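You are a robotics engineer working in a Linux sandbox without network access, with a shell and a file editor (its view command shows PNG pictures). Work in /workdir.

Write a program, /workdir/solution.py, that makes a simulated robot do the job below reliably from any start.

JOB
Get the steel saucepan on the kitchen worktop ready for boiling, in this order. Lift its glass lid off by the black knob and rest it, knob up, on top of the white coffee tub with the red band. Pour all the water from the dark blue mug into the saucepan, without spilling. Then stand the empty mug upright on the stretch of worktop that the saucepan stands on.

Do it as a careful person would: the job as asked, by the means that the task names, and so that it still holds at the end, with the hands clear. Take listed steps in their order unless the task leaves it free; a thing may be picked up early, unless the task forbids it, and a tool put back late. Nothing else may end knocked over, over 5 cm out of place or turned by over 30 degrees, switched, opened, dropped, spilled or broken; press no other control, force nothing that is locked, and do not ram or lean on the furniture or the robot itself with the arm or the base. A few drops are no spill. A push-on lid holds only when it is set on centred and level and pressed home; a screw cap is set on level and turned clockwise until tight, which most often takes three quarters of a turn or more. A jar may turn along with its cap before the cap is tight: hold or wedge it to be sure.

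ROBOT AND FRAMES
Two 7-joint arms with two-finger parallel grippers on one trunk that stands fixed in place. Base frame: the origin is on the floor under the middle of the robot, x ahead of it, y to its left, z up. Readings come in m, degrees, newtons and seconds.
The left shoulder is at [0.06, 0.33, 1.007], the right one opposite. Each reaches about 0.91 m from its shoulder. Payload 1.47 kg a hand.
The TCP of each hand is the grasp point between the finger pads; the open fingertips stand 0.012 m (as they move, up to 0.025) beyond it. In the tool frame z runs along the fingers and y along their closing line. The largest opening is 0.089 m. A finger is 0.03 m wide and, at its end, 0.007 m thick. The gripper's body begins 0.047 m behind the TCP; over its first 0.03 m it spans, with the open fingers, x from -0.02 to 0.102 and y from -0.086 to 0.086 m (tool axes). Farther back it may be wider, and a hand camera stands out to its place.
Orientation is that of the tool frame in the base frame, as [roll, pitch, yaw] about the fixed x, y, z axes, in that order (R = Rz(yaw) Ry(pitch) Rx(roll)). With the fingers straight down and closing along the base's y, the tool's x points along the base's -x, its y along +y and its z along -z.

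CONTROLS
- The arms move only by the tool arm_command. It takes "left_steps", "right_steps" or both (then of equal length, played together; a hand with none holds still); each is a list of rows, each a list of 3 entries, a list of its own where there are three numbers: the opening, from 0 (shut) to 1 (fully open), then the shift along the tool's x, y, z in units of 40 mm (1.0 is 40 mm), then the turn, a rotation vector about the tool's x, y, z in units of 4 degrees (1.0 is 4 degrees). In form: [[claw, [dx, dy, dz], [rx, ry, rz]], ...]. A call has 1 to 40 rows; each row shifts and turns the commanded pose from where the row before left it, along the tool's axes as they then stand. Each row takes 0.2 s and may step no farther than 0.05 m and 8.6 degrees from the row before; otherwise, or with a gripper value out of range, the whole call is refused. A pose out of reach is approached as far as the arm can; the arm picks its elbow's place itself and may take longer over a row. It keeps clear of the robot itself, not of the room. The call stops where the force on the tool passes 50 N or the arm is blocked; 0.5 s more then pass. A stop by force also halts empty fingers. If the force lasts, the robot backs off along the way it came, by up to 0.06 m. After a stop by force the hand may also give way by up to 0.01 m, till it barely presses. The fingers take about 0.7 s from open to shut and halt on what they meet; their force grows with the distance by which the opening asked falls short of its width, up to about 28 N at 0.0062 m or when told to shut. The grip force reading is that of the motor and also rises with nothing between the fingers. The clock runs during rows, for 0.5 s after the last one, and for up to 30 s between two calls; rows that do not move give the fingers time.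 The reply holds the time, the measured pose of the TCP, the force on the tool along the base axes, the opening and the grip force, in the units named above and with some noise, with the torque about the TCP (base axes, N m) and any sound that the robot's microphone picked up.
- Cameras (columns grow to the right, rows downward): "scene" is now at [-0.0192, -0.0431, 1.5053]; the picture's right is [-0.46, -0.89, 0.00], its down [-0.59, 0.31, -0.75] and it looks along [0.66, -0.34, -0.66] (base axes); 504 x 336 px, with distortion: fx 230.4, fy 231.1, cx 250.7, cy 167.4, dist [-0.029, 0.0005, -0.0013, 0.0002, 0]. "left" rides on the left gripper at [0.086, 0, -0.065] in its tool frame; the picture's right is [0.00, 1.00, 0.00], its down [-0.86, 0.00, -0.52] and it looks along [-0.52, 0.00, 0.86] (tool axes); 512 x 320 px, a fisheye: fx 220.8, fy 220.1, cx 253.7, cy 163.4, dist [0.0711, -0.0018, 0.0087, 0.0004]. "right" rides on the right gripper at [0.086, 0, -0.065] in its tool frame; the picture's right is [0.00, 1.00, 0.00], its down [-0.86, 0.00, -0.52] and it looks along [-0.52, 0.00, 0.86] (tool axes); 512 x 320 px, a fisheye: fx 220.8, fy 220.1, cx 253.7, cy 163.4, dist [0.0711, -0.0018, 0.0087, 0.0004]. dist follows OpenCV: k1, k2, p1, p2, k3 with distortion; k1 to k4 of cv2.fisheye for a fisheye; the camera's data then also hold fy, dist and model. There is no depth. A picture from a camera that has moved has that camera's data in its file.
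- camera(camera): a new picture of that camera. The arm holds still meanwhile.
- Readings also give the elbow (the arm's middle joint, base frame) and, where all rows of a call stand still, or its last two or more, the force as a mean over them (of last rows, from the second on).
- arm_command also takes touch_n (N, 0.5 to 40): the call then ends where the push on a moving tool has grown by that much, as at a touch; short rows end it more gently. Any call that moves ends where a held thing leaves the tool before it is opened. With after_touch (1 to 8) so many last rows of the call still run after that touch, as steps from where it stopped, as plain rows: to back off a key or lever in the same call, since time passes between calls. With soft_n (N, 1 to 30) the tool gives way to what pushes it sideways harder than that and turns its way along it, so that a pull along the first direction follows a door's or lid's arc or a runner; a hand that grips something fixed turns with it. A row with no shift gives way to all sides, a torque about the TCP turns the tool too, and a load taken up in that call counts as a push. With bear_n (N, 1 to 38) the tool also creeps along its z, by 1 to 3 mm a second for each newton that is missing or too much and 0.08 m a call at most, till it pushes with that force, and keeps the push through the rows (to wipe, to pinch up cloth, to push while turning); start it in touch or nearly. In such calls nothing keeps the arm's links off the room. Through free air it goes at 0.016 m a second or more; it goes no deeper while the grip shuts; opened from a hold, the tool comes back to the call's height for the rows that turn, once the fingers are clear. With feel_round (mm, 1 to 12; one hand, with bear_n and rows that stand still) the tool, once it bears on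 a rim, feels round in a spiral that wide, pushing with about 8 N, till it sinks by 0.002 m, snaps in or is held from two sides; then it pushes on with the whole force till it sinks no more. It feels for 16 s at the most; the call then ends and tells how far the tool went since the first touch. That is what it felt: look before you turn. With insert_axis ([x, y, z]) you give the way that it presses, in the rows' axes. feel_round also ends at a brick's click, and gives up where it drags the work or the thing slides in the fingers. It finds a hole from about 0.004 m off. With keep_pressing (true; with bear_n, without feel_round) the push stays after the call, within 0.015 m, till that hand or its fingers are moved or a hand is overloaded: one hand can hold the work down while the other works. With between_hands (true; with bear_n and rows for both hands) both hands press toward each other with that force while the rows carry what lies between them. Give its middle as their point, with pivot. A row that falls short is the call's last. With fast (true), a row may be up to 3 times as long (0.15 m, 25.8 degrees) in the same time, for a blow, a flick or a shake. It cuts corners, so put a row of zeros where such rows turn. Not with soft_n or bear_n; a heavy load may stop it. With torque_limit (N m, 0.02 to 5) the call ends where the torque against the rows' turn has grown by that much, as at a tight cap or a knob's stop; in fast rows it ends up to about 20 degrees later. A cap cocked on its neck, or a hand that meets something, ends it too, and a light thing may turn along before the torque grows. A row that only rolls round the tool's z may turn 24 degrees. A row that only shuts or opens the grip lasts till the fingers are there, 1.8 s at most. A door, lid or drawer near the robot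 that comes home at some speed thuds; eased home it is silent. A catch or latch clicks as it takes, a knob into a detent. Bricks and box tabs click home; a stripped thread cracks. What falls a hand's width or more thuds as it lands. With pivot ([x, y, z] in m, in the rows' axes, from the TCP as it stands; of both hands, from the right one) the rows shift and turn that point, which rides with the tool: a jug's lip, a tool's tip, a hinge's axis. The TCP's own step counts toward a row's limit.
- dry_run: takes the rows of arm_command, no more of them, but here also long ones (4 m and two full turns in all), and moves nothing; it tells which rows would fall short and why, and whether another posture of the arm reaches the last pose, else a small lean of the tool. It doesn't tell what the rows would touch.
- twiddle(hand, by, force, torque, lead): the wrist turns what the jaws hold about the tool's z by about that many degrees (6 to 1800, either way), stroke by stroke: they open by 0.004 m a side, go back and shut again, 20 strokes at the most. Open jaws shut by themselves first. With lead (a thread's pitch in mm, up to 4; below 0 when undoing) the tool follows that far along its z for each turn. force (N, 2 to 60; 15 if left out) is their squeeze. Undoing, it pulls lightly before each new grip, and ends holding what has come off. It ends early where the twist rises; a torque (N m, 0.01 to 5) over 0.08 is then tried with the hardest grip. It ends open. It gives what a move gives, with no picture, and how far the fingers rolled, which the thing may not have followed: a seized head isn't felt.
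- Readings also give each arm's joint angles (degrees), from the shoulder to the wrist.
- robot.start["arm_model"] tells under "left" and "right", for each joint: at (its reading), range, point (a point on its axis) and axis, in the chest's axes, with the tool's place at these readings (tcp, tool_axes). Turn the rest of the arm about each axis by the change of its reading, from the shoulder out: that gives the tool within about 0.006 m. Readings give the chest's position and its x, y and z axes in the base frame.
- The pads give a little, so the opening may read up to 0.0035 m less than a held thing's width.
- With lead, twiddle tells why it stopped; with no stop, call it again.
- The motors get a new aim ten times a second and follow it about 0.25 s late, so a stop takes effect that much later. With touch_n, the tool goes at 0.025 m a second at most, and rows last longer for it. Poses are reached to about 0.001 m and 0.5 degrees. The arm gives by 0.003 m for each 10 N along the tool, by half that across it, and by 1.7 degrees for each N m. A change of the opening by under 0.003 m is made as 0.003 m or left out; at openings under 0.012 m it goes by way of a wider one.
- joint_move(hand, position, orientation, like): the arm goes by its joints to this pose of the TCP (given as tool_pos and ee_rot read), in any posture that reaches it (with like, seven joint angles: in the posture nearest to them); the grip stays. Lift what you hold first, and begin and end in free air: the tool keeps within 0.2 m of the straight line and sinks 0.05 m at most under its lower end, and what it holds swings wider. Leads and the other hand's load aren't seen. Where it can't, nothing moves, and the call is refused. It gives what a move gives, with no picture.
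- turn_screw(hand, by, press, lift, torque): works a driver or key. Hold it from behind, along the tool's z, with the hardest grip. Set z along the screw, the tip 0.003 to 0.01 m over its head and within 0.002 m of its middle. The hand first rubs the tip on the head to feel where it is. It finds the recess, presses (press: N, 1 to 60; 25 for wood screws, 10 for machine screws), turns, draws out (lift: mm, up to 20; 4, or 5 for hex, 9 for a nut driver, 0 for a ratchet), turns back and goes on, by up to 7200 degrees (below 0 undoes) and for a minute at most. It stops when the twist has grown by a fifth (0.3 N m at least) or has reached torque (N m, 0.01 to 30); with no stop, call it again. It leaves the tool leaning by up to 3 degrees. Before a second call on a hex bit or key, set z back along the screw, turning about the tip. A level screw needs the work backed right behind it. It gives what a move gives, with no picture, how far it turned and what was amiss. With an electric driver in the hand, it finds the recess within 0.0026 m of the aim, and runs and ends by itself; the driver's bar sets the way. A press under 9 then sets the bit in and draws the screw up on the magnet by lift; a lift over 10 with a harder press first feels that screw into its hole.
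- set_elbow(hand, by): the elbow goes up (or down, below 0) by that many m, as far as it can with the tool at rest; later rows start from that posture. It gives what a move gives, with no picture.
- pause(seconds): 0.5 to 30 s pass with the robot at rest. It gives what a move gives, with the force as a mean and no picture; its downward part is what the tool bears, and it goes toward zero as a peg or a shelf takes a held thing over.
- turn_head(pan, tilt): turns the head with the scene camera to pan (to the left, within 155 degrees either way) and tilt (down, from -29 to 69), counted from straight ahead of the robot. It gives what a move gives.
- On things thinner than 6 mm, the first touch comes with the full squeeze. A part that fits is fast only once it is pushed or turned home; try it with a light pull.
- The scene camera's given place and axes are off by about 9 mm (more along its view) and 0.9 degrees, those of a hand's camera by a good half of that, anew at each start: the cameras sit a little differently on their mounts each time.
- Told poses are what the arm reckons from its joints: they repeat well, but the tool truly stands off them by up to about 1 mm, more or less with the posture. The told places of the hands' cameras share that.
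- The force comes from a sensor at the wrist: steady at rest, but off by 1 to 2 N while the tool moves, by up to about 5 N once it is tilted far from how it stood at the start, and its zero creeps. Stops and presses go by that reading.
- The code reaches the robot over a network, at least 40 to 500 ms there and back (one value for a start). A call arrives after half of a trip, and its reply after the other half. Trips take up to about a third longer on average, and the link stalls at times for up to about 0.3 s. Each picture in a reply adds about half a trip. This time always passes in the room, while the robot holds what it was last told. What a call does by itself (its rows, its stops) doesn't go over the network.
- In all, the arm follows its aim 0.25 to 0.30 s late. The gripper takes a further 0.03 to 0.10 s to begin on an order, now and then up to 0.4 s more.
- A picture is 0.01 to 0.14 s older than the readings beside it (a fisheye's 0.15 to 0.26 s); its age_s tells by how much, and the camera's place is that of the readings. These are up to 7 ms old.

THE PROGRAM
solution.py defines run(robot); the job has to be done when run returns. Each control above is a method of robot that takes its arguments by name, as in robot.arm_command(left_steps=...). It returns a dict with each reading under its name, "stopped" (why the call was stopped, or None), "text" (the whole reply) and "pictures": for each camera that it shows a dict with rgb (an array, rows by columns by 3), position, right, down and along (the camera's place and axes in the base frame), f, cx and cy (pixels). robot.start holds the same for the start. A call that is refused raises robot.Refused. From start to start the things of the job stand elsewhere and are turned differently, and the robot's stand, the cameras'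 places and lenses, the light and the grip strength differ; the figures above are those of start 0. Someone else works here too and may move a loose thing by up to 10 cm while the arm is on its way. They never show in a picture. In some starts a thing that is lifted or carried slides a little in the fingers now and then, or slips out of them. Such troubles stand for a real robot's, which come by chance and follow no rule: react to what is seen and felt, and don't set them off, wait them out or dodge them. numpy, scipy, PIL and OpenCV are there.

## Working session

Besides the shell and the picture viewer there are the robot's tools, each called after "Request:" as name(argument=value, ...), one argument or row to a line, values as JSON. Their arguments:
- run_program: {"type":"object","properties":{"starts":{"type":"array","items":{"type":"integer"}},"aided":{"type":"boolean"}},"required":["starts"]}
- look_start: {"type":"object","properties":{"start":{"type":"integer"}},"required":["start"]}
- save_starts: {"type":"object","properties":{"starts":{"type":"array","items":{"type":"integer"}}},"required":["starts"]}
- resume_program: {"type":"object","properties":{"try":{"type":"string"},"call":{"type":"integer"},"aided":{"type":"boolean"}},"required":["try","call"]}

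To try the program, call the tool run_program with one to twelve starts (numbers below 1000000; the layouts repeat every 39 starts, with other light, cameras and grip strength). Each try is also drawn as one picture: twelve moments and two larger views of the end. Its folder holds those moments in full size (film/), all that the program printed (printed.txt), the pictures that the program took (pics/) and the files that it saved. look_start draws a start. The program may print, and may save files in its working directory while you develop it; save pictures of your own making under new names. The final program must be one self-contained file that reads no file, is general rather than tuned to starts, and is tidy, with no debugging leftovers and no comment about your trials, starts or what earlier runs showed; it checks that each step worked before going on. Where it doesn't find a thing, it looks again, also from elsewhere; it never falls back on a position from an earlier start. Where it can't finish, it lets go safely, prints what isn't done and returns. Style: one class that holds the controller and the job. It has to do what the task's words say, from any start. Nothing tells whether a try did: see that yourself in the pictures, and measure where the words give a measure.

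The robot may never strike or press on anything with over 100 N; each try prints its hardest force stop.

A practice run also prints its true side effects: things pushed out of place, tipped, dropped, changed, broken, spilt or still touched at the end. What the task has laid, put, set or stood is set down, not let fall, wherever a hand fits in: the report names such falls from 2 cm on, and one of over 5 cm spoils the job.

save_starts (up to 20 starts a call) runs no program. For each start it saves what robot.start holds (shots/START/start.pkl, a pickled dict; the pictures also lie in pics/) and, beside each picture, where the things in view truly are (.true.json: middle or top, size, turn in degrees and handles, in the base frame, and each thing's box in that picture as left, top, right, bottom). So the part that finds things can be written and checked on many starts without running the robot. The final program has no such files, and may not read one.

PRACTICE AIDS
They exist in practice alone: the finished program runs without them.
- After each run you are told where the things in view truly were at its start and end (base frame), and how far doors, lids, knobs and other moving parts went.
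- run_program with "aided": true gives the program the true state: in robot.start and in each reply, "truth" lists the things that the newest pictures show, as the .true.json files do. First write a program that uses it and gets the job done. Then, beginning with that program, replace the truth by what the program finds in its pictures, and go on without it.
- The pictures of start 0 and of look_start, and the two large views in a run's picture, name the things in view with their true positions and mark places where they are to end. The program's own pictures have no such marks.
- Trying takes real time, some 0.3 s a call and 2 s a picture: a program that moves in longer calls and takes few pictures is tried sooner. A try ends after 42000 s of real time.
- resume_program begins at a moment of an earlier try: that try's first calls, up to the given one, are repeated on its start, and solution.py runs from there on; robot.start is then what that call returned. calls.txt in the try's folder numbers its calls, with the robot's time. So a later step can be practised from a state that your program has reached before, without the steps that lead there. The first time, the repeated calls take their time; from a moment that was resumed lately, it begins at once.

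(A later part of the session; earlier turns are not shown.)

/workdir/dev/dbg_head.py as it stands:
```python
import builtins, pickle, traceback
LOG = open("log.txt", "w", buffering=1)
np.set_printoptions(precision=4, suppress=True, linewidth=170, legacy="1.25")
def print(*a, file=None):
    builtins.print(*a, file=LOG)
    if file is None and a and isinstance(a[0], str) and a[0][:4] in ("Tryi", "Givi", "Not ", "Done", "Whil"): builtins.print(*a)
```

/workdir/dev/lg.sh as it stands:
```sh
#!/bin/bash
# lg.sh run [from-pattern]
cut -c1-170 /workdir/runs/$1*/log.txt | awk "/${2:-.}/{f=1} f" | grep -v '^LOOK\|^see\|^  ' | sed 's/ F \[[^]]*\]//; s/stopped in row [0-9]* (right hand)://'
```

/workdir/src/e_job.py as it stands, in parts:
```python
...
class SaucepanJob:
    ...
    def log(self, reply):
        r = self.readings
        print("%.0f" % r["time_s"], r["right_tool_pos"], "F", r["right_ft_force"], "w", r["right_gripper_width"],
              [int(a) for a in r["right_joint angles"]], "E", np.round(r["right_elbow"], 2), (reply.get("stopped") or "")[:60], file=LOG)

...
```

```bash
cd /workdir; cat > dev/sum.py <<'E'
import sys,glob,re
for pat in sys.argv[1:]:
  for d in sorted(glob.glob('/workdir/runs/'+pat+'*')):
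    try: L=open(d+'/log.txt').read()
    except: continue
    f=lambda r:[float(x) for x in re.findall(r,L)]
    lid=[max(eval(x)) for x in re.findall(r'  lid \[.*?\] (\[.*?\])',L)]
    pan=[re.findall(r'\), ([\d.]+)\)',x)[:2] for x in re.findall(r'  pan .*',L)]
    hm=f(r'held mug \[.*?\] ([\d.]+)'); tub=f(r'tub \[.*?\] \[.*?\] ([\d.]+)'); tubs=f(r'tub \[.*?\] \[([\d.]+)')
    holds=[round(float(x)) for x in re.findall(r'hold \[ *(-?[\d.]+)',L)]
    ez=min(f(r'E \[ *\S+ +\S+ +([\d.]+)'))
    print(d.split('/')[-1],'lid %.2f'%min(lid),'tub %.2f/%.2f'%(min(tubs),min(tub)),'hm %.2f'%min(hm or [0]),'pan',' '.join('/'.join(p) for p in pan[:3]),'lighter',[round(x,1) for x in f(r'lighter (\S+)')],holds,'Ez',ez,re.findall(r'side (.*)',L),re.findall(r'turn .*\), \((.*)\)\)',L))
E
python dev/sum.py 013 014 015 016; grep -il 'cupboard' runs/016_*/*.txt runs/016_start7/pics/*.json | head
```

```text
013_start16 lid 0.78 tub 0.52/0.61 hm 0.84 pan 0.88/0.55 0.9/0.57 lighter [1.2] [-2, -3, -2, -2, 49, 49, 49, 48] Ez 1.15 ['-15.0 35.0'] []
014_start0 lid 0.77 tub 0.58/0.56 hm 0.74 pan 0.86/0.83 0.9/0.65 0.91/0.84 lighter [1.0] [-2, -2, -3, 49, 44, 44, 44] Ez 1.08 ['-60.0 -26.0', '-60.0 -26.0'] ['-55.0, 55.0', '-55.0, 55.0', '-55.0, 55.0']
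014_start17 lid 0.77 tub 0.57/0.65 hm 0.94 pan 1.0/0.66 0.92/0.56 lighter [1.5] [-2, -3, 48, 48, 48, 42] Ez 1.15 ['0.0 22.0'] []
014_start2 lid 0.74 tub 0.58/0.67 hm 0.75 pan 0.82/0.58 0.84/0.7 0.78/0.7 lighter [1.4] [-2, -2, 48, 48, 44, 44] Ez 0.96 ['-45.0 -23.0'] ['-80.0, 60.0']
014_start29 lid 0.77 tub 0.57/0.68 hm 0.98 pan 0.77/0.65 0.9/0.52 0.92/0.73 lighter [1.6] [-1, -3, 47, 47, 47, 36] Ez 1.14 ['-60.0 -20.0'] ['0.0, 55.0']
015_start29 lid 0.76 tub 0.56/0.66 hm 0.97 pan 0.81/0.62 0.95/0.53 0.83/0.65 lighter [1.0] [-1, -1, 15, 15, 15, 14] Ez 1.15 ['-60.0 -24.0'] ['0.0, 55.0']
015_start36 lid 0.77 tub 0.52/0.59 hm 0.88 pan 0.91/0.65 0.84/0.62 0.84/0.6 lighter [1.5] [-2, -2, 48, 48, 48, 49] Ez 1.15 ['-10.0 6.0'] ['-10.0, -25.0', '65.0, -50.0']
016_start1 lid 0.74 tub 0.48/0.61 hm 0.78 pan 0.87/0.55 0.73/0.58 lighter [1.1] [-2, -1, 49, 49, 47, 39] Ez 1.15 ['-60.0 -52.0'] []
016_start10 lid 0.71 tub 0.52/0.61 hm 0.84 pan 0.83/0.57 0.79/0.54 0.73/0.49 lighter [1.3] [-4, -2, -4, 48, 48, 48, 46] Ez 1.15 ['-10.0 14.0'] ['15.0, -35.0']
016_start14 lid 0.73 tub 0.57/0.59 hm 0.98 pan 0.85/0.65 0.7/0.53 lighter [1.1] [-3, -3, 48, 48, 48, 42] Ez 1.1 ['-60.0 -52.0'] []
016_start26 lid 0.81 tub 0.53/0.61 hm 0.75 pan 0.9/0.7 0.8/0.63 lighter [1.7] [-3, -2, 48, 48, 48, 48] Ez 1.15 ['-60.0 -34.0'] []
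016_start35 lid 0.74 tub 0.45/0.62 hm 0.94 pan 0.86/0.55 0.79/0.53 lighter [2.2] [-2, -2, 47, 47, 47, 47] Ez 0.98 ['-5.0 49.0'] []
016_start6 lid 0.73 tub 0.49/0.70 hm 0.80 pan 0.84/0.52 0.86/0.53 0.77/0.57 lighter [1.5] [-2, -4, 49, 47, 47, 43] Ez 1.15 ['-10.0 14.0'] ['20.0, -40.0']
016_start7 lid 0.74 tub 0.53/0.60 hm 0.92 pan 0.88/0.6 0.77/0.54 lighter [1.6] [-3, -5, 49, 49, 49, 44] Ez 1.12 ['-60.0 -48.0'] []
016_start8 lid 0.68 tub 0.54/0.65 hm 0.80 pan 0.82/0.58 0.88/0.57 0.73/0.53 lighter [1.5] [-1, -1, 48, 49, 49, 49] Ez 1.15 ['-60.0 -28.0'] ['-35.0, 50.0']
```

View /workdir/runs/016_start7/film.png

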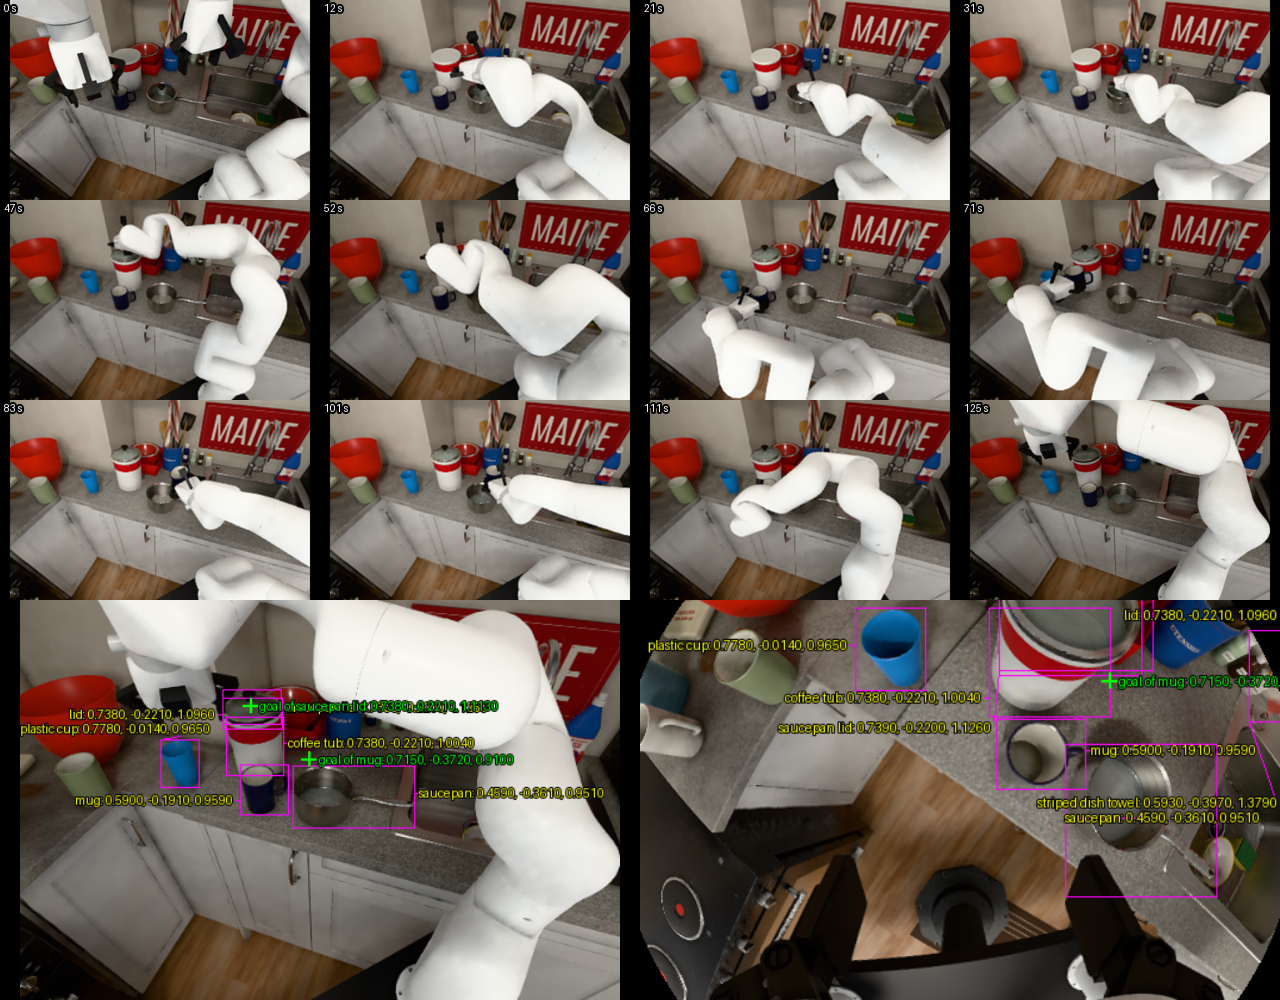

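```bash
cd /workdir; dev/lg.sh 016_start35 | awk '{print}' | sed -n '5,36p'; echo; dev/lg.sh 016_start7 'lid off' | head -12;  echo; dev/lg.sh 016_start6 'lid off' | head -24
```

```text
12 [0.4294, -0.2198, 1.2009] w 0.0888 [0, -59, 18, 153, -3, 20, 21] E [-0.17 -0.31  1.2 ] 
14 [0.4393, -0.0598, 1.1991] w 0.0888 [-31, -53, 59, 118, -2, 53, 56] E [-0.1  -0.18  1.2 ] 
21 [0.4493, -0.3717, 1.0681] w 0.0667 [-9, -51, 3, 169, -9, 3, 13] E [-0.13 -0.29  1.23] 
23 [0.4628, -0.3735, 1.0611] w 0.0667 [-11, -46, 4, 168, -9, 0, 13] E [-0.11 -0.29  1.25] 
26 [0.5002, -0.38, 1.037] w 0.0667 [-16, -31, 8, 165, -10, -12, 13] E [-0.04 -0.29  1.28] 
30 [0.5, -0.3802, 1.0665] w 0.0347 [-13, -35, 4, 162, -10, -4, 12] E [-0.06 -0.3   1.28] 
hold [-1.7757 -0.0056 12.3334] 1.355833608067984
34 [0.5009, -0.3803, 1.1786] w 0.0347 [-7, -42, 1, 147, -8, 15, 10] E [-0.1  -0.31  1.26] 
41 [0.7757, -0.2744, 1.1793] w 0.0347 [-24, 17, 35, 90, -58, 26, 56] E [ 0.19 -0.35  1.27] 
hold [-1.857  -0.0145 12.1729] 3.7226173365990265
43 [0.7744, -0.2747, 1.1709] w 0.0347 [-25, 16, 34, 92, -59, 21, 61] E [ 0.18 -0.36  1.28] 
45 [0.7747, -0.2748, 1.1587] w 0.0347 [-24, 16, 32, 93, -62, 19, 64] E [ 0.19 -0.36  1.27]  the force on the tool change
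49 [0.7226, -0.2673, 1.1878] w 0.0665 [-28, 4, 35, 104, -50, 17, 58] E [ 0.13 -0.33  1.3 ] 
51 [0.6192, -0.2326, 1.1911] w 0.0883 [-26, -18, 34, 122, -51, 19, 69] E [ 0.03 -0.28  1.3 ] 
lid off [ 0.001   0.0034 -0.0018] [0. 0. 1.]
54 [0.5711, -0.1925, 1.1796] w 0.0883 [-8, -12, 27, 106, -16, 56, 40] E [ 0.05 -0.3   1.3 ] 
side -5.0 49.0
58 [0.517, -0.1957, 0.9608] w 0.0883 [-65, -85, 89, 163, -11, -43, 93] E [-0.02 -0.04  1.03] 
60 [0.5321, -0.1955, 0.9607] w 0.0883 [-69, -84, 89, 160, -11, -45, 93] E [ 0.01 -0.04  1.03] 
64 [0.5962, -0.2007, 0.9616] w 0.0883 [-83, -84, 90, 149, -11, -47, 92] E [ 0.08 -0.03  1.03] 
69 [0.5959, -0.201, 1.0763] w 0.0789 [-78, -67, 72, 145, -32, -39, 87] E [ 0.06 -0.06  1.13] 
hold [47.0301  0.049  -1.3284] 0.06461318984822306
76 [0.4886, -0.4283, 1.0758] w 0.0789 [-96, -61, 58, 165, -38, -63, 71] E [ 0.13 -0.09  1.17] 
weight 6.1
80 [0.4376, -0.4467, 1.0742] w 0.0789 [-104, -75, 52, 171, -46, -75, 61] E [ 0.17 -0.07  1.11] 
hold [47.2815  0.068  -1.5483] 20.818062767864102
83 [0.4777, -0.4483, 1.0638] w 0.0789 [-105, -75, 61, 166, -38, -70, 63] E [ 0.18 -0.08  1.11] 
90 [0.4867, -0.4204, 1.0927] w 0.0789 [-98, -100, 64, 168, -28, -59, -8] E [ 0.15 -0.05  0.98] 
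hold [47.1995  0.1727 -1.4723] 113.99484562407696
98 [0.4812, -0.4371, 1.0616] w 0.0789 [-84, -45, 57, 170, -22, -56, 44] E [ 0.08 -0.14  1.23] 
100 [0.4885, -0.4287, 1.0763] w 0.0789 [-80, -44, 52, 168, -26, -53, 49] E [ 0.07 -0.14  1.24] 
lighter 2.1999999999999997

lid off [ 0.0009  0.0011 -0.0032] [0. 0. 1.]
55 [0.5581, -0.1148, 1.1794] w 0.0883 [-29, -11, 55, 101, -15, 59, 47] E [ 0.06 -0.28  1.3 ] 
side -60.0 -48.0
60 [0.5482, -0.0504, 0.96] w 0.0883 [-83, -63, 115, 88, -23, 76, 109] E [ 0.08 -0.06  1.12] 
62 [0.5555, -0.0653, 0.959] w 0.0883 [-83, -63, 114, 91, -24, 74, 110] E [ 0.08 -0.06  1.12] 
66 [0.5896, -0.1213, 0.9591] w 0.0883 [-86, -61, 112, 98, -27, 65, 111] E [ 0.09 -0.06  1.13] 
71 [0.5896, -0.1202, 1.074] w 0.0787 [-83, -53, 104, 94, -30, 69, 101] E [ 0.08 -0.08  1.17] 
hold [48.7273  0.6778 -2.2224] 0.5756841664406512
78 [0.4986, -0.3569, 1.0748] w 0.0787 [-6, -36, 2, 153, -163, 17, 165] E [-0.07 -0.31  1.27] 
weight 3.2
82 [0.4522, -0.385, 1.0734] w 0.0787 [-5, -48, -4, 160, -162, 14, 138] E [-0.12 -0.32  1.24] 
hold [48.8062  0.7649 -2.0842] 20.883791579558924

lid off [-0.0018  0.0029 -0.0039] [0. 0. 1.]
53 [0.595, -0.1985, 1.1803] w 0.0886 [-16, -8, 33, 102, -16, 55, 39] E [ 0.07 -0.3   1.3 ] 
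turn (array([ 0.6189, -0.1587,  1.0077]), (20.0, -40.0))
58 [0.5864, -0.2239, 1.043] w 0.0886 [2, -11, 8, 133, 22, 19, -27] E [ 0.05 -0.32  1.3 ] 
59 [0.5953, -0.2207, 1.0308] w 0.0886 [2, -9, 9, 132, 23, 17, -27] E [ 0.06 -0.32  1.3 ] 
63 [0.6291, -0.2085, 0.9888] w 0.0886 [3, 1, 10, 129, 23, 9, -27] E [ 0.12 -0.32  1.3 ] 
68 [0.6191, -0.159, 0.9964] w 0.0808 [5, 0, 11, 129, 7, 9, -9] E [ 0.11 -0.31  1.3 ] 
74 [0.6193, -0.1584, 0.9964] w 0.0808 [17, 11, 12, 106, -49, 57, 96] E [ 0.16 -0.29  1.28] 
75 [0.6188, -0.1586, 0.9891] w 0.0808 [17, 11, 12, 107, -50, 56, 97] E [ 0.16 -0.29  1.28]  the force on the tool chang
80 [0.5841, -0.1293, 1.0424] w 0.0889 [20, 6, 15, 105, -46, 64, 94] E [ 0.14 -0.29  1.29] 
82 [0.5102, -0.0598, 1.2401] w 0.0889 [22, -2, 17, 83, -22, 79, 50] E [ 0.09 -0.3   1.3 ] 
84 [0.5849, -0.1497, 1.1798] w 0.0889 [15, -4, 10, 99, -24, 60, 49] E [ 0.08 -0.31  1.3 ] 
side -10.0 14.0
88 [0.5341, -0.1423, 0.9593] w 0.0889 [7, -1, 30, 146, -120, 58, 150] E [ 0.09 -0.3   1.3 ] 
90 [0.5509, -0.1468, 0.9589] w 0.0889 [6, 0, 29, 144, -123, 57, 150] E [ 0.1 -0.3  1.3] 
94 [0.6148, -0.1579, 0.9579] w 0.0889 [3, 9, 25, 134, -129, 54, 148] E [ 0.15 -0.3   1.29] 
99 [0.6147, -0.158, 1.0727] w 0.0801 [1, -5, 24, 129, -117, 39, 134] E [ 0.08 -0.31  1.3 ] 
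hold [49.3017 -0.2835 -3.4789] 0.4923722796967614
105 [0.5281, -0.3925, 1.0743] w 0.0801 [6, -30, -13, 149, -156, 22, 152] E [-0.04 -0.35  1.29] 
weight 4.5
109 [0.4792, -0.4179, 1.0724] w 0.0805 [-1, -40, -11, 156, -156, 19, 130] E [-0.09 -0.34  1.26] 
hold [46.9106  0.0461 -2.7791] 20.72354885464259
112 [0.5181, -0.4161, 1.0644] w 0.0805 [2, -30, -12, 152, -156, 27, 132] E [-0.04 -0.35  1.28] 
120 [0.5258, -0.3893, 1.0918] w 0.0805 [-23, -31, 23, 154, -147, 39, 52] E [-0.04 -0.27  1.28] 
```

View /workdir/runs/016_start35/film.png

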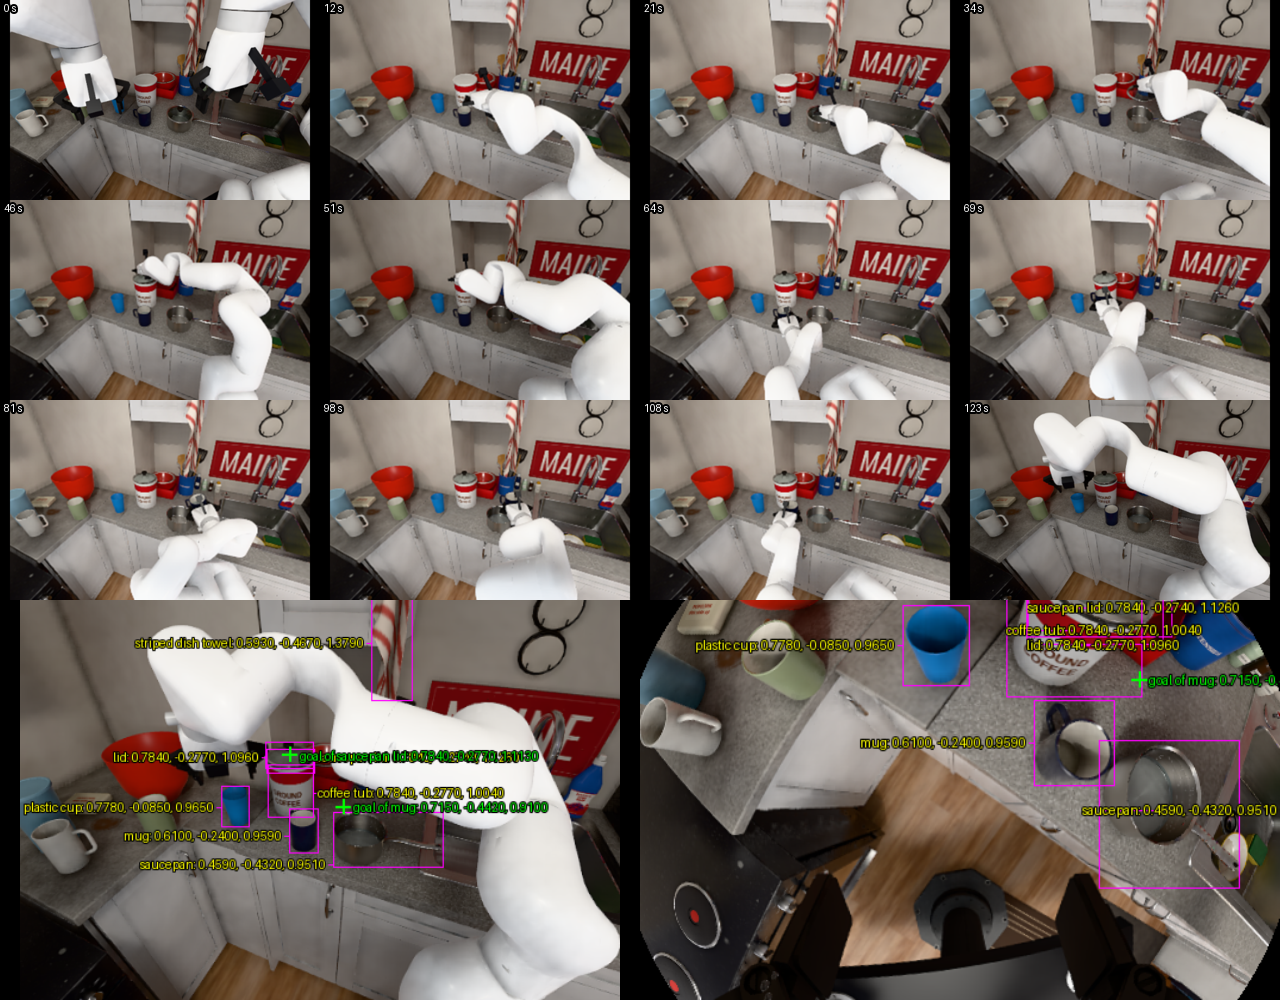

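```bash
cd /workdir && cat dev/build.sh && wc -l src/*.py && cat src/a_head.py src/b_vision.py
```

```text
#!/bin/bash
# build.sh dev|final
cd /workdir/src
if [ "$1" = final ]; then cat a_head.py b_vision.py c_find.py d_plan.py e_job.py | python ../dev/strip.py > ../solution.py
else cat a_head.py ../dev/dbg_head.py b_vision.py c_find.py d_plan.py e_job.py ../dev/dbg_tail.py > ../solution.py; fi
python -m py_compile ../solution.py && wc -l ../solution.py
  146 src/a_head.py
  184 src/b_vision.py
  160 src/c_find.py
  179 src/d_plan.py
  497 src/e_job.py
 1166 total
"""Gets the saucepan ready for boiling: lid onto the tub, water into the pan, mug back down.

The right arm does the work and looks through its own camera. All things are round, so each is
found by matching circles of its size to the pictures, and is looked at again before it is touched.
Lengths are in m and angles in degrees. A pose is a pair of a position and a rotation matrix.
"""
import contextlib
import itertools

import cv2
import numpy as np
from scipy.ndimage import map_coordinates, maximum_filter, minimum_filter, uniform_filter1d
from scipy.optimize import least_squares
from scipy.spatial import KDTree
from scipy.spatial.transform import Rotation

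# Sizes of the things.
WORKTOP_Z = 0.91
PAN_RIM_Z, PAN_R, PAN_INNER_R = WORKTOP_Z + 0.083, 0.0755, 0.068
TUB_TOP_Z, TUB_R, TUB_FOOT_R = WORKTOP_Z + 0.191, 0.078, 0.066
BAND_LOW_Z, BAND_HIGH_Z, BAND_R = WORKTOP_Z + 0.133, WORKTOP_Z + 0.178, 0.073
KNOB_R, LID_R, LID_GLASS_R = 0.0175, 0.0765, 0.0673
KNOB_OVER_RING, KNOB_OVER_FOOT = 0.0335, 0.0445
MUG_HEIGHT, MUG_R, MUG_INNER_R, MUG_FOOT_R, MUG_HANDLE_REACH = 0.098, 0.040, 0.0371, 0.035, 0.079
MUG_RIM_Z = WORKTOP_Z + MUG_HEIGHT

# Each thing as upright cones round its point (the middle of its top or knob): z from, z to, radius from, radius to.
SHAPES = {"pan": [(WORKTOP_Z - PAN_RIM_Z, 0, PAN_R - 0.004, PAN_R)],
          "tub": [(WORKTOP_Z - TUB_TOP_Z, 0, TUB_FOOT_R, TUB_R - 0.002), (-0.01, 0, TUB_R, TUB_R)],
          "lid": [(-KNOB_OVER_FOOT, -0.02, LID_R, LID_R), (-0.02, 0.006, KNOB_R, KNOB_R)],
          "mug": [(-MUG_HEIGHT, 0, MUG_FOOT_R, MUG_R)]}

# The right arm: its shoulder, the way from the TCP back and aside to the wrist, and the arm's stretched length.
SHOULDER = np.array([0.06, -0.33, 1.007])
WRIST_BACK, WRIST_ASIDE, ARM_LENGTH = 0.247, 0.076, 0.649
FULL_OPENING = 0.0888
UP = np.array([0.0, 0.0, 1.0])
AZIMUTHS = np.arange(-180, 180, 2.0)


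# ---------------------------------------------------------------- geometry

def unit(vectors):
    return vectors / (np.linalg.norm(vectors, axis=-1, keepdims=True) + 1e-12)


def heading(azimuth):
    """The level unit vector, or vectors, at this azimuth."""
    angle = np.radians(azimuth)
    return np.stack([np.cos(angle), np.sin(angle), 0 * angle], axis=-1)


def azimuth_of(vector):
    return np.degrees(np.arctan2(vector[1], vector[0]))


def wrap(angle):
    return (angle + 180) % 360 - 180


def spin(axis, angle):
    return Rotation.from_rotvec(unit(axis) * np.radians(angle)).as_matrix()


def tipping(old, new):
    """The shortest rotation that takes one direction to another."""
    return spin(np.cross(old, new), angle_between(old, new))


def angle_between(a, b):
    return np.degrees(np.arccos(np.clip(unit(a) @ unit(b), -1, 1)))


def aim(azimuth, pitch):
    """Tool axes with the fingers toward azimuth, pitched down, and the camera on top."""
    side = heading(azimuth - 90)
    along = spin(side, -pitch) @ heading(azimuth)
    return np.column_stack([np.cross(side, along), side, along])


def at_height(point, z):
    return np.array([point[0], point[1], z])


def level_distance(a, b):
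    return np.hypot(a[..., 0] - b[..., 0], a[..., 1] - b[..., 1])


def spokes(count):
    return heading(np.arange(count) * 360 / count)


def grid(middle, reach, step, heights):
    """Points within reach of middle along x and y, as an array of x by y by height by 3."""
    offsets = np.arange(-reach, reach + step / 2, step)
    return np.stack(np.meshgrid(middle[0] + offsets, middle[1] + offsets, heights, indexing="ij"), axis=-1)


def shifted(pose, shift):
    return pose[0] + shift, pose[1]


def placed(points, pose):
    """Points given in the axes of pose, in the base frame."""
    return pose[0] + points @ pose[1].T


def between(start, goal, step, turn, eased=False):
    """Poses on the straight way to goal, at most step and turn apart; eased ones start and end slowly."""
    swing = Rotation.from_matrix(start[1].T @ goal[1]).as_rotvec()
    length = max(np.linalg.norm(goal[0] - start[0]) / step, np.degrees(np.linalg.norm(swing)) / turn)
    parts = np.linspace(0, 1, int(length * (1.5 if eased else 1)) + 2)[1:]
    if eased:
        parts = parts ** 2 * (3 - 2 * parts)
    return [(start[0] + part * (goal[0] - start[0]), start[1] @ Rotation.from_rotvec(part * swing).as_matrix())
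            for part in parts]


def box_skin(x, y, z, step):
    """Points on the faces of a box, given its span along each axis."""
    lines = [np.linspace(a, b, int(abs(b - a) / step) + 2) for a, b in (x, y, z)]
    points = np.stack(np.meshgrid(*lines, indexing="ij"), axis=-1)
    on_skin = np.ones(points.shape[:3], bool)
    on_skin[1:-1, 1:-1, 1:-1] = False
    return points[on_skin]


def finger_boxes(opening):
    """Pads, finger roots and knuckles as boxes in tool axes. The tips advance as the hand shuts."""
    half = opening / 2
    lead = np.interp(opening, [0, 0.035, 0.08, FULL_OPENING], [0.013, 0.0115, 0.004, 0])
    return [box for s in (-1, 1) for box in (
        ((-0.015, 0.015), (s * half, s * (half + 0.0095)), (-0.026 + lead, 0.012 + lead)),
        ((-0.016, 0.016), (s * half, s * (half + 0.020)), (-0.040, -0.020 + lead)),
        ((-0.018, 0.018), (s * half, s * (half + 0.042)), (-0.080, -0.036 + lead)))]


def hand_points(opening, step=0.012):
    """The skin of the gripper, its camera and the wrist, in tool axes."""
    boxes = finger_boxes(opening) + [((-0.022, 0.022), (-0.05, 0.05), (-0.070, -0.047)),
                                     ((-0.038, 0.038), (-0.05, 0.05), (-0.150, -0.070)),
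                                     ((-0.042, 0.042), (-0.042, 0.042), (-0.290, -0.150)),
                                     ((0.068, 0.104), (-0.02, 0.02), (-0.090, -0.052))]
    return np.vstack([box_skin(*box, step) for box in boxes])


# ---------------------------------------------------------------- pictures

def camera_of(picture, mount):
    """A picture's camera, corrected by mount: a shift and a rotation vector in its own axes."""
    axes = np.array([picture["right"], picture["down"], picture["along"]])
    return {"at": np.array(picture["position"]) + mount[:3] @ axes,
            "axes": Rotation.from_rotvec(mount[3:]).as_matrix().T @ axes,
            "focal": np.array([picture["f"], picture["fy"]]),
            "middle": np.array([picture["cx"], picture["cy"]]),
            "lens": np.r_[picture["dist"][3::-1], 1.0]}


def project(camera, points):
    """The pixels at which the fisheye shows these points."""
    local = (points - camera["at"]) @ camera["axes"].T
    off_axis = np.hypot(local[..., 0], local[..., 1]) + 1e-12
    angle = np.arctan2(off_axis, local[..., 2])
    scale = angle * np.polyval(camera["lens"], angle ** 2) / off_axis
    return camera["middle"] + camera["focal"] * local[..., :2] * scale[..., None]


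def pixel_values(image, pixels):
    return map_coordinates(image, [pixels[..., 1], pixels[..., 0]], order=1, cval=np.nan)


def seen(view, channel, points):
    """What a channel of the view shows at these points; NaN where they are out of sight."""
    return pixel_values(view[channel], project(view, points))


def make_view(picture, mount, tool, opening):
    """The camera with its picture as channels, in which plain grey worktop is about zero."""
    view = camera_of(picture, mount)
    rgb = cv2.GaussianBlur(picture["rgb"].astype(np.float32), (0, 0), 0.6) + 6
    rows, columns = np.indices(rgb.shape[:2])
    columns, rows = columns - view["middle"][0], rows - view["middle"][1]
    hidden = ((np.hypot(columns, rows) > 252) | (rows > 142)).astype(np.uint8)
    for box in finger_boxes(opening):
        corners = tool[0] + np.array(list(itertools.product(*box))) @ tool[1].T
        cv2.fillConvexPoly(hidden, cv2.convexHull(project(view, corners).astype(np.int32)), 1)
    hidden = cv2.dilate(hidden, np.ones((5, 5), np.uint8)) > 0
    greyish = ~hidden & (rgb.min(axis=2) > 0.7 * rgb.max(axis=2)) & (rgb.min(axis=2) > 40)
    rgb /= np.median(rgb[greyish], axis=0) if greyish.any() else rgb.mean()
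    rgb[hidden] = np.nan
    red, green, blue = np.log(rgb).transpose(2, 0, 1)
    view.update(grey=rgb.mean(axis=2), light=np.log(rgb.mean(axis=2)), white=rgb.min(axis=2),
                red=red - np.maximum(green, blue), blue=blue - red,
                colour=np.log(rgb.max(axis=2) / rgb.min(axis=2)))
    return view


def behind_mug(view, channel, rim, axis):
    """A channel of the view with the mug blanked out."""
    outline = np.vstack([0.045 * spokes(16) + z * UP for z in (0.003, -MUG_HEIGHT)])
    pixels = project(view, placed(outline, (rim, tipping(UP, axis))))
    return cv2.fillConvexPoly(view[channel].copy(), cv2.convexHull(pixels.astype(np.int32)), np.nan)


def edge_normals(camera, points, tangents, outward):
    """The pixels of outline points and the outline's outward normals there."""
    pixels = project(camera, points)
    normals = unit(project(camera, points + 1e-4 * tangents) - pixels)[:, ::-1] * [1, -1]
    away = project(camera, points + 1e-4 * outward) - pixels
    return pixels, normals * np.sign(np.sum(normals * away, axis=1))[:, None]


def nearest_edges(image, pixels, normals, reach, rise):
    """The steepest step along each normal, and its height. rise: +1 brighter outside, -1 darker, 0 either."""
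    offsets = np.arange(-reach - 0.75, reach + 0.8, 0.25)
    profile = pixel_values(image, pixels[:, None] + normals[:, None] * offsets[:, None])
    steps = profile[:, 6:] - profile[:, :-6]
    rise = np.reshape(rise, (-1, 1))
    steps = np.nan_to_num(np.where(rise == 0, abs(steps), rise * steps))
    best = np.argmax(steps * (1 - 0.5 * (offsets[3:-3] / reach) ** 2), axis=1)
    heights = np.where(np.isnan(profile).any(axis=1), np.nan, steps[np.arange(len(best)), best])
    return pixels + normals * offsets[best + 3, None], heights


def finger_outline():
    """Points on the edges of the open fingers that the camera sees, with tangents and outward directions."""
    points, tangents, outward = [], [], []
    for s in (-1, 1):
        y = s * FULL_OPENING / 2
        for a, b, count, out in (
                ((0.0141, y + s * 0.003, 0.0118), (0.0141, y + s * 0.0065, 0.0118), 4, (0, 0, 1)),
                ((0.011, y, 0.0107), (-0.011, y, 0.0107), 10, (0, -s, 0)),
                ((-0.0141, y, 0.007), (-0.0141, y, -0.016), 10, (0, -s, 0)),
                ((0.0141, y + s * 0.0085, 0.008), (0.0141, y + s * 0.0085, 0.0), 5, (0, s, 0)),
                ((0.0141, y + s * 0.0095, -0.007), (0.0141, y + s * 0.0095, -0.017), 5, (0, s, 0))):
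            points += list(np.linspace(a, b, count))
            tangents += [np.subtract(b, a)] * count
            outward += [out] * count
    return np.array(points), unit(np.array(tangents)), np.array(outward, float)


def find_mount(pictures, tool):
    """How the camera really sits, from the open fingers in the mean of pictures; the last was taken at tool."""
    image = np.mean([picture["rgb"].mean(axis=2) for picture in pictures], axis=0)
    image = np.log(cv2.GaussianBlur(image, (0, 0), 0.6) + 60)
    points, tangents, outward = (part @ tool[1].T for part in finger_outline())
    points += tool[0]
    told = camera_of(pictures[-1], np.zeros(6))
    normals = edge_normals(told, points, tangents, outward)[1]
    shifts = grid((0, 0), 0.018, 0.0012, np.arange(-0.024, 0.025, 0.003)).reshape(-1, 3)
    pixels = project(told, points - (shifts @ told["axes"])[:, None])
    contrast = pixel_values(image, pixels + 3 * normals) - pixel_values(image, pixels - 3 * normals)
    mount = np.r_[shifts[np.argmax(np.nansum(contrast, axis=1))], 0, 0, 0]
    doubt = np.repeat([0.02, 0.014], 3)
    for reach in (5, 3, 2):
        pixels, normals = edge_normals(camera_of(pictures[-1], mount), points, tangents, outward)
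        edges, heights = nearest_edges(image, pixels, normals, reach, 1)
        sharp = heights > 0.02

        def misses(x):
            return np.sum((project(camera_of(pictures[-1], x), points) - edges) * normals, axis=1)[sharp]

        mount = mount + least_squares(lambda change: np.r_[misses(mount + change), (mount + change) / doubt],
                                      np.zeros(6), loss="soft_l1", x_scale=0.001).x
    return mount if np.sum(abs(misses(mount)) < 1) > 0.75 * len(points) else None


def fit_circles(views, channel, circles, guess, reaches, doubt=0.05):
    """Moves a model's parameters until its circles lie on edges in the views.

    circles(parameters) lists (middle, axis, radius, rise, arc); arc is +1 for the side near the camera,
    -1 for the far side, 0 for all of it. doubt is how far each parameter may stray from the guess.
    Returns the parameters and the share of the visible outline that has an edge on it.
    """
    def outline(x):
        parts = []
        for middle, axis, radius, rise, arc in circles(x):
            out = spokes(60) @ tipping(UP, axis).T
            parts.append((middle + radius * out, np.cross(unit(axis), out), out, np.full(60, rise), np.full(60, arc)))
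        return [np.concatenate(part) for part in zip(*parts)]

    x = guess = np.array(guess, float)
    for reach in reaches:
        points, tangents, outward, rise, arc = outline(x)
        matches, visible = [], 0
        for view in views:
            pixels, normals = edge_normals(view, points, tangents, outward)
            edges, heights = nearest_edges(view[channel], pixels, normals, reach, rise)
            usable = ~np.isnan(heights) & (arc * np.sum(outward * unit(view["at"] - points), axis=1) >= 0)
            visible += usable.sum()
            matches.append((view, edges, normals, usable & (heights > 0.05)))

        def misses(y):
            moved = outline(y)[0]
            return np.concatenate([np.sum((project(view, moved) - edges) * normals, axis=1)[found]
                                   for view, edges, normals, found in matches])

        x = x + least_squares(lambda change: np.r_[misses(x + change) * 4 / reach, (x + change - guess) / doubt],
                              np.zeros(len(x)), loss="cauchy", x_scale=0.01).x
    return x, np.sum(abs(misses(x)) < 1.2) / max(visible, 25)


def peaks(places, scores, count, floor):
    """The places of the highest local maxima of scores, best first."""
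    top = (scores == maximum_filter(scores, 7)) & (scores > floor)
    return places[top][np.argsort(-scores[top])[:count]]


def evidence(values, limit):
    """The mean of values along the last axis, each capped at limit, with unseen ones as zero."""
    return np.nan_to_num(np.clip(values, -limit, limit)).mean(axis=-1) / limit


def ring_step(view, channel, places, inner, outer, count=20):
    """How much brighter the channel is on an inner than on an outer circle round each place."""
    return (seen(view, channel, places[..., None, :] + inner * spokes(count))
            - seen(view, channel, places[..., None, :] + outer * spokes(count)))


def facing(view, places, radius, z, spread=50):
    """Points at height z on the side of upright cylinders that faces the camera."""
    toward = np.degrees(np.arctan2(view["at"][1] - places[..., 1], view["at"][0] - places[..., 0]))
    return places[..., None, :] * [1, 1, 0] + z * UP + radius * heading(toward[..., None] + np.linspace(-spread, spread, 5))


def middle_value(values):
    values = np.array(values)[~np.isnan(values)]
    return np.median(values) if len(values) else np.nan
```

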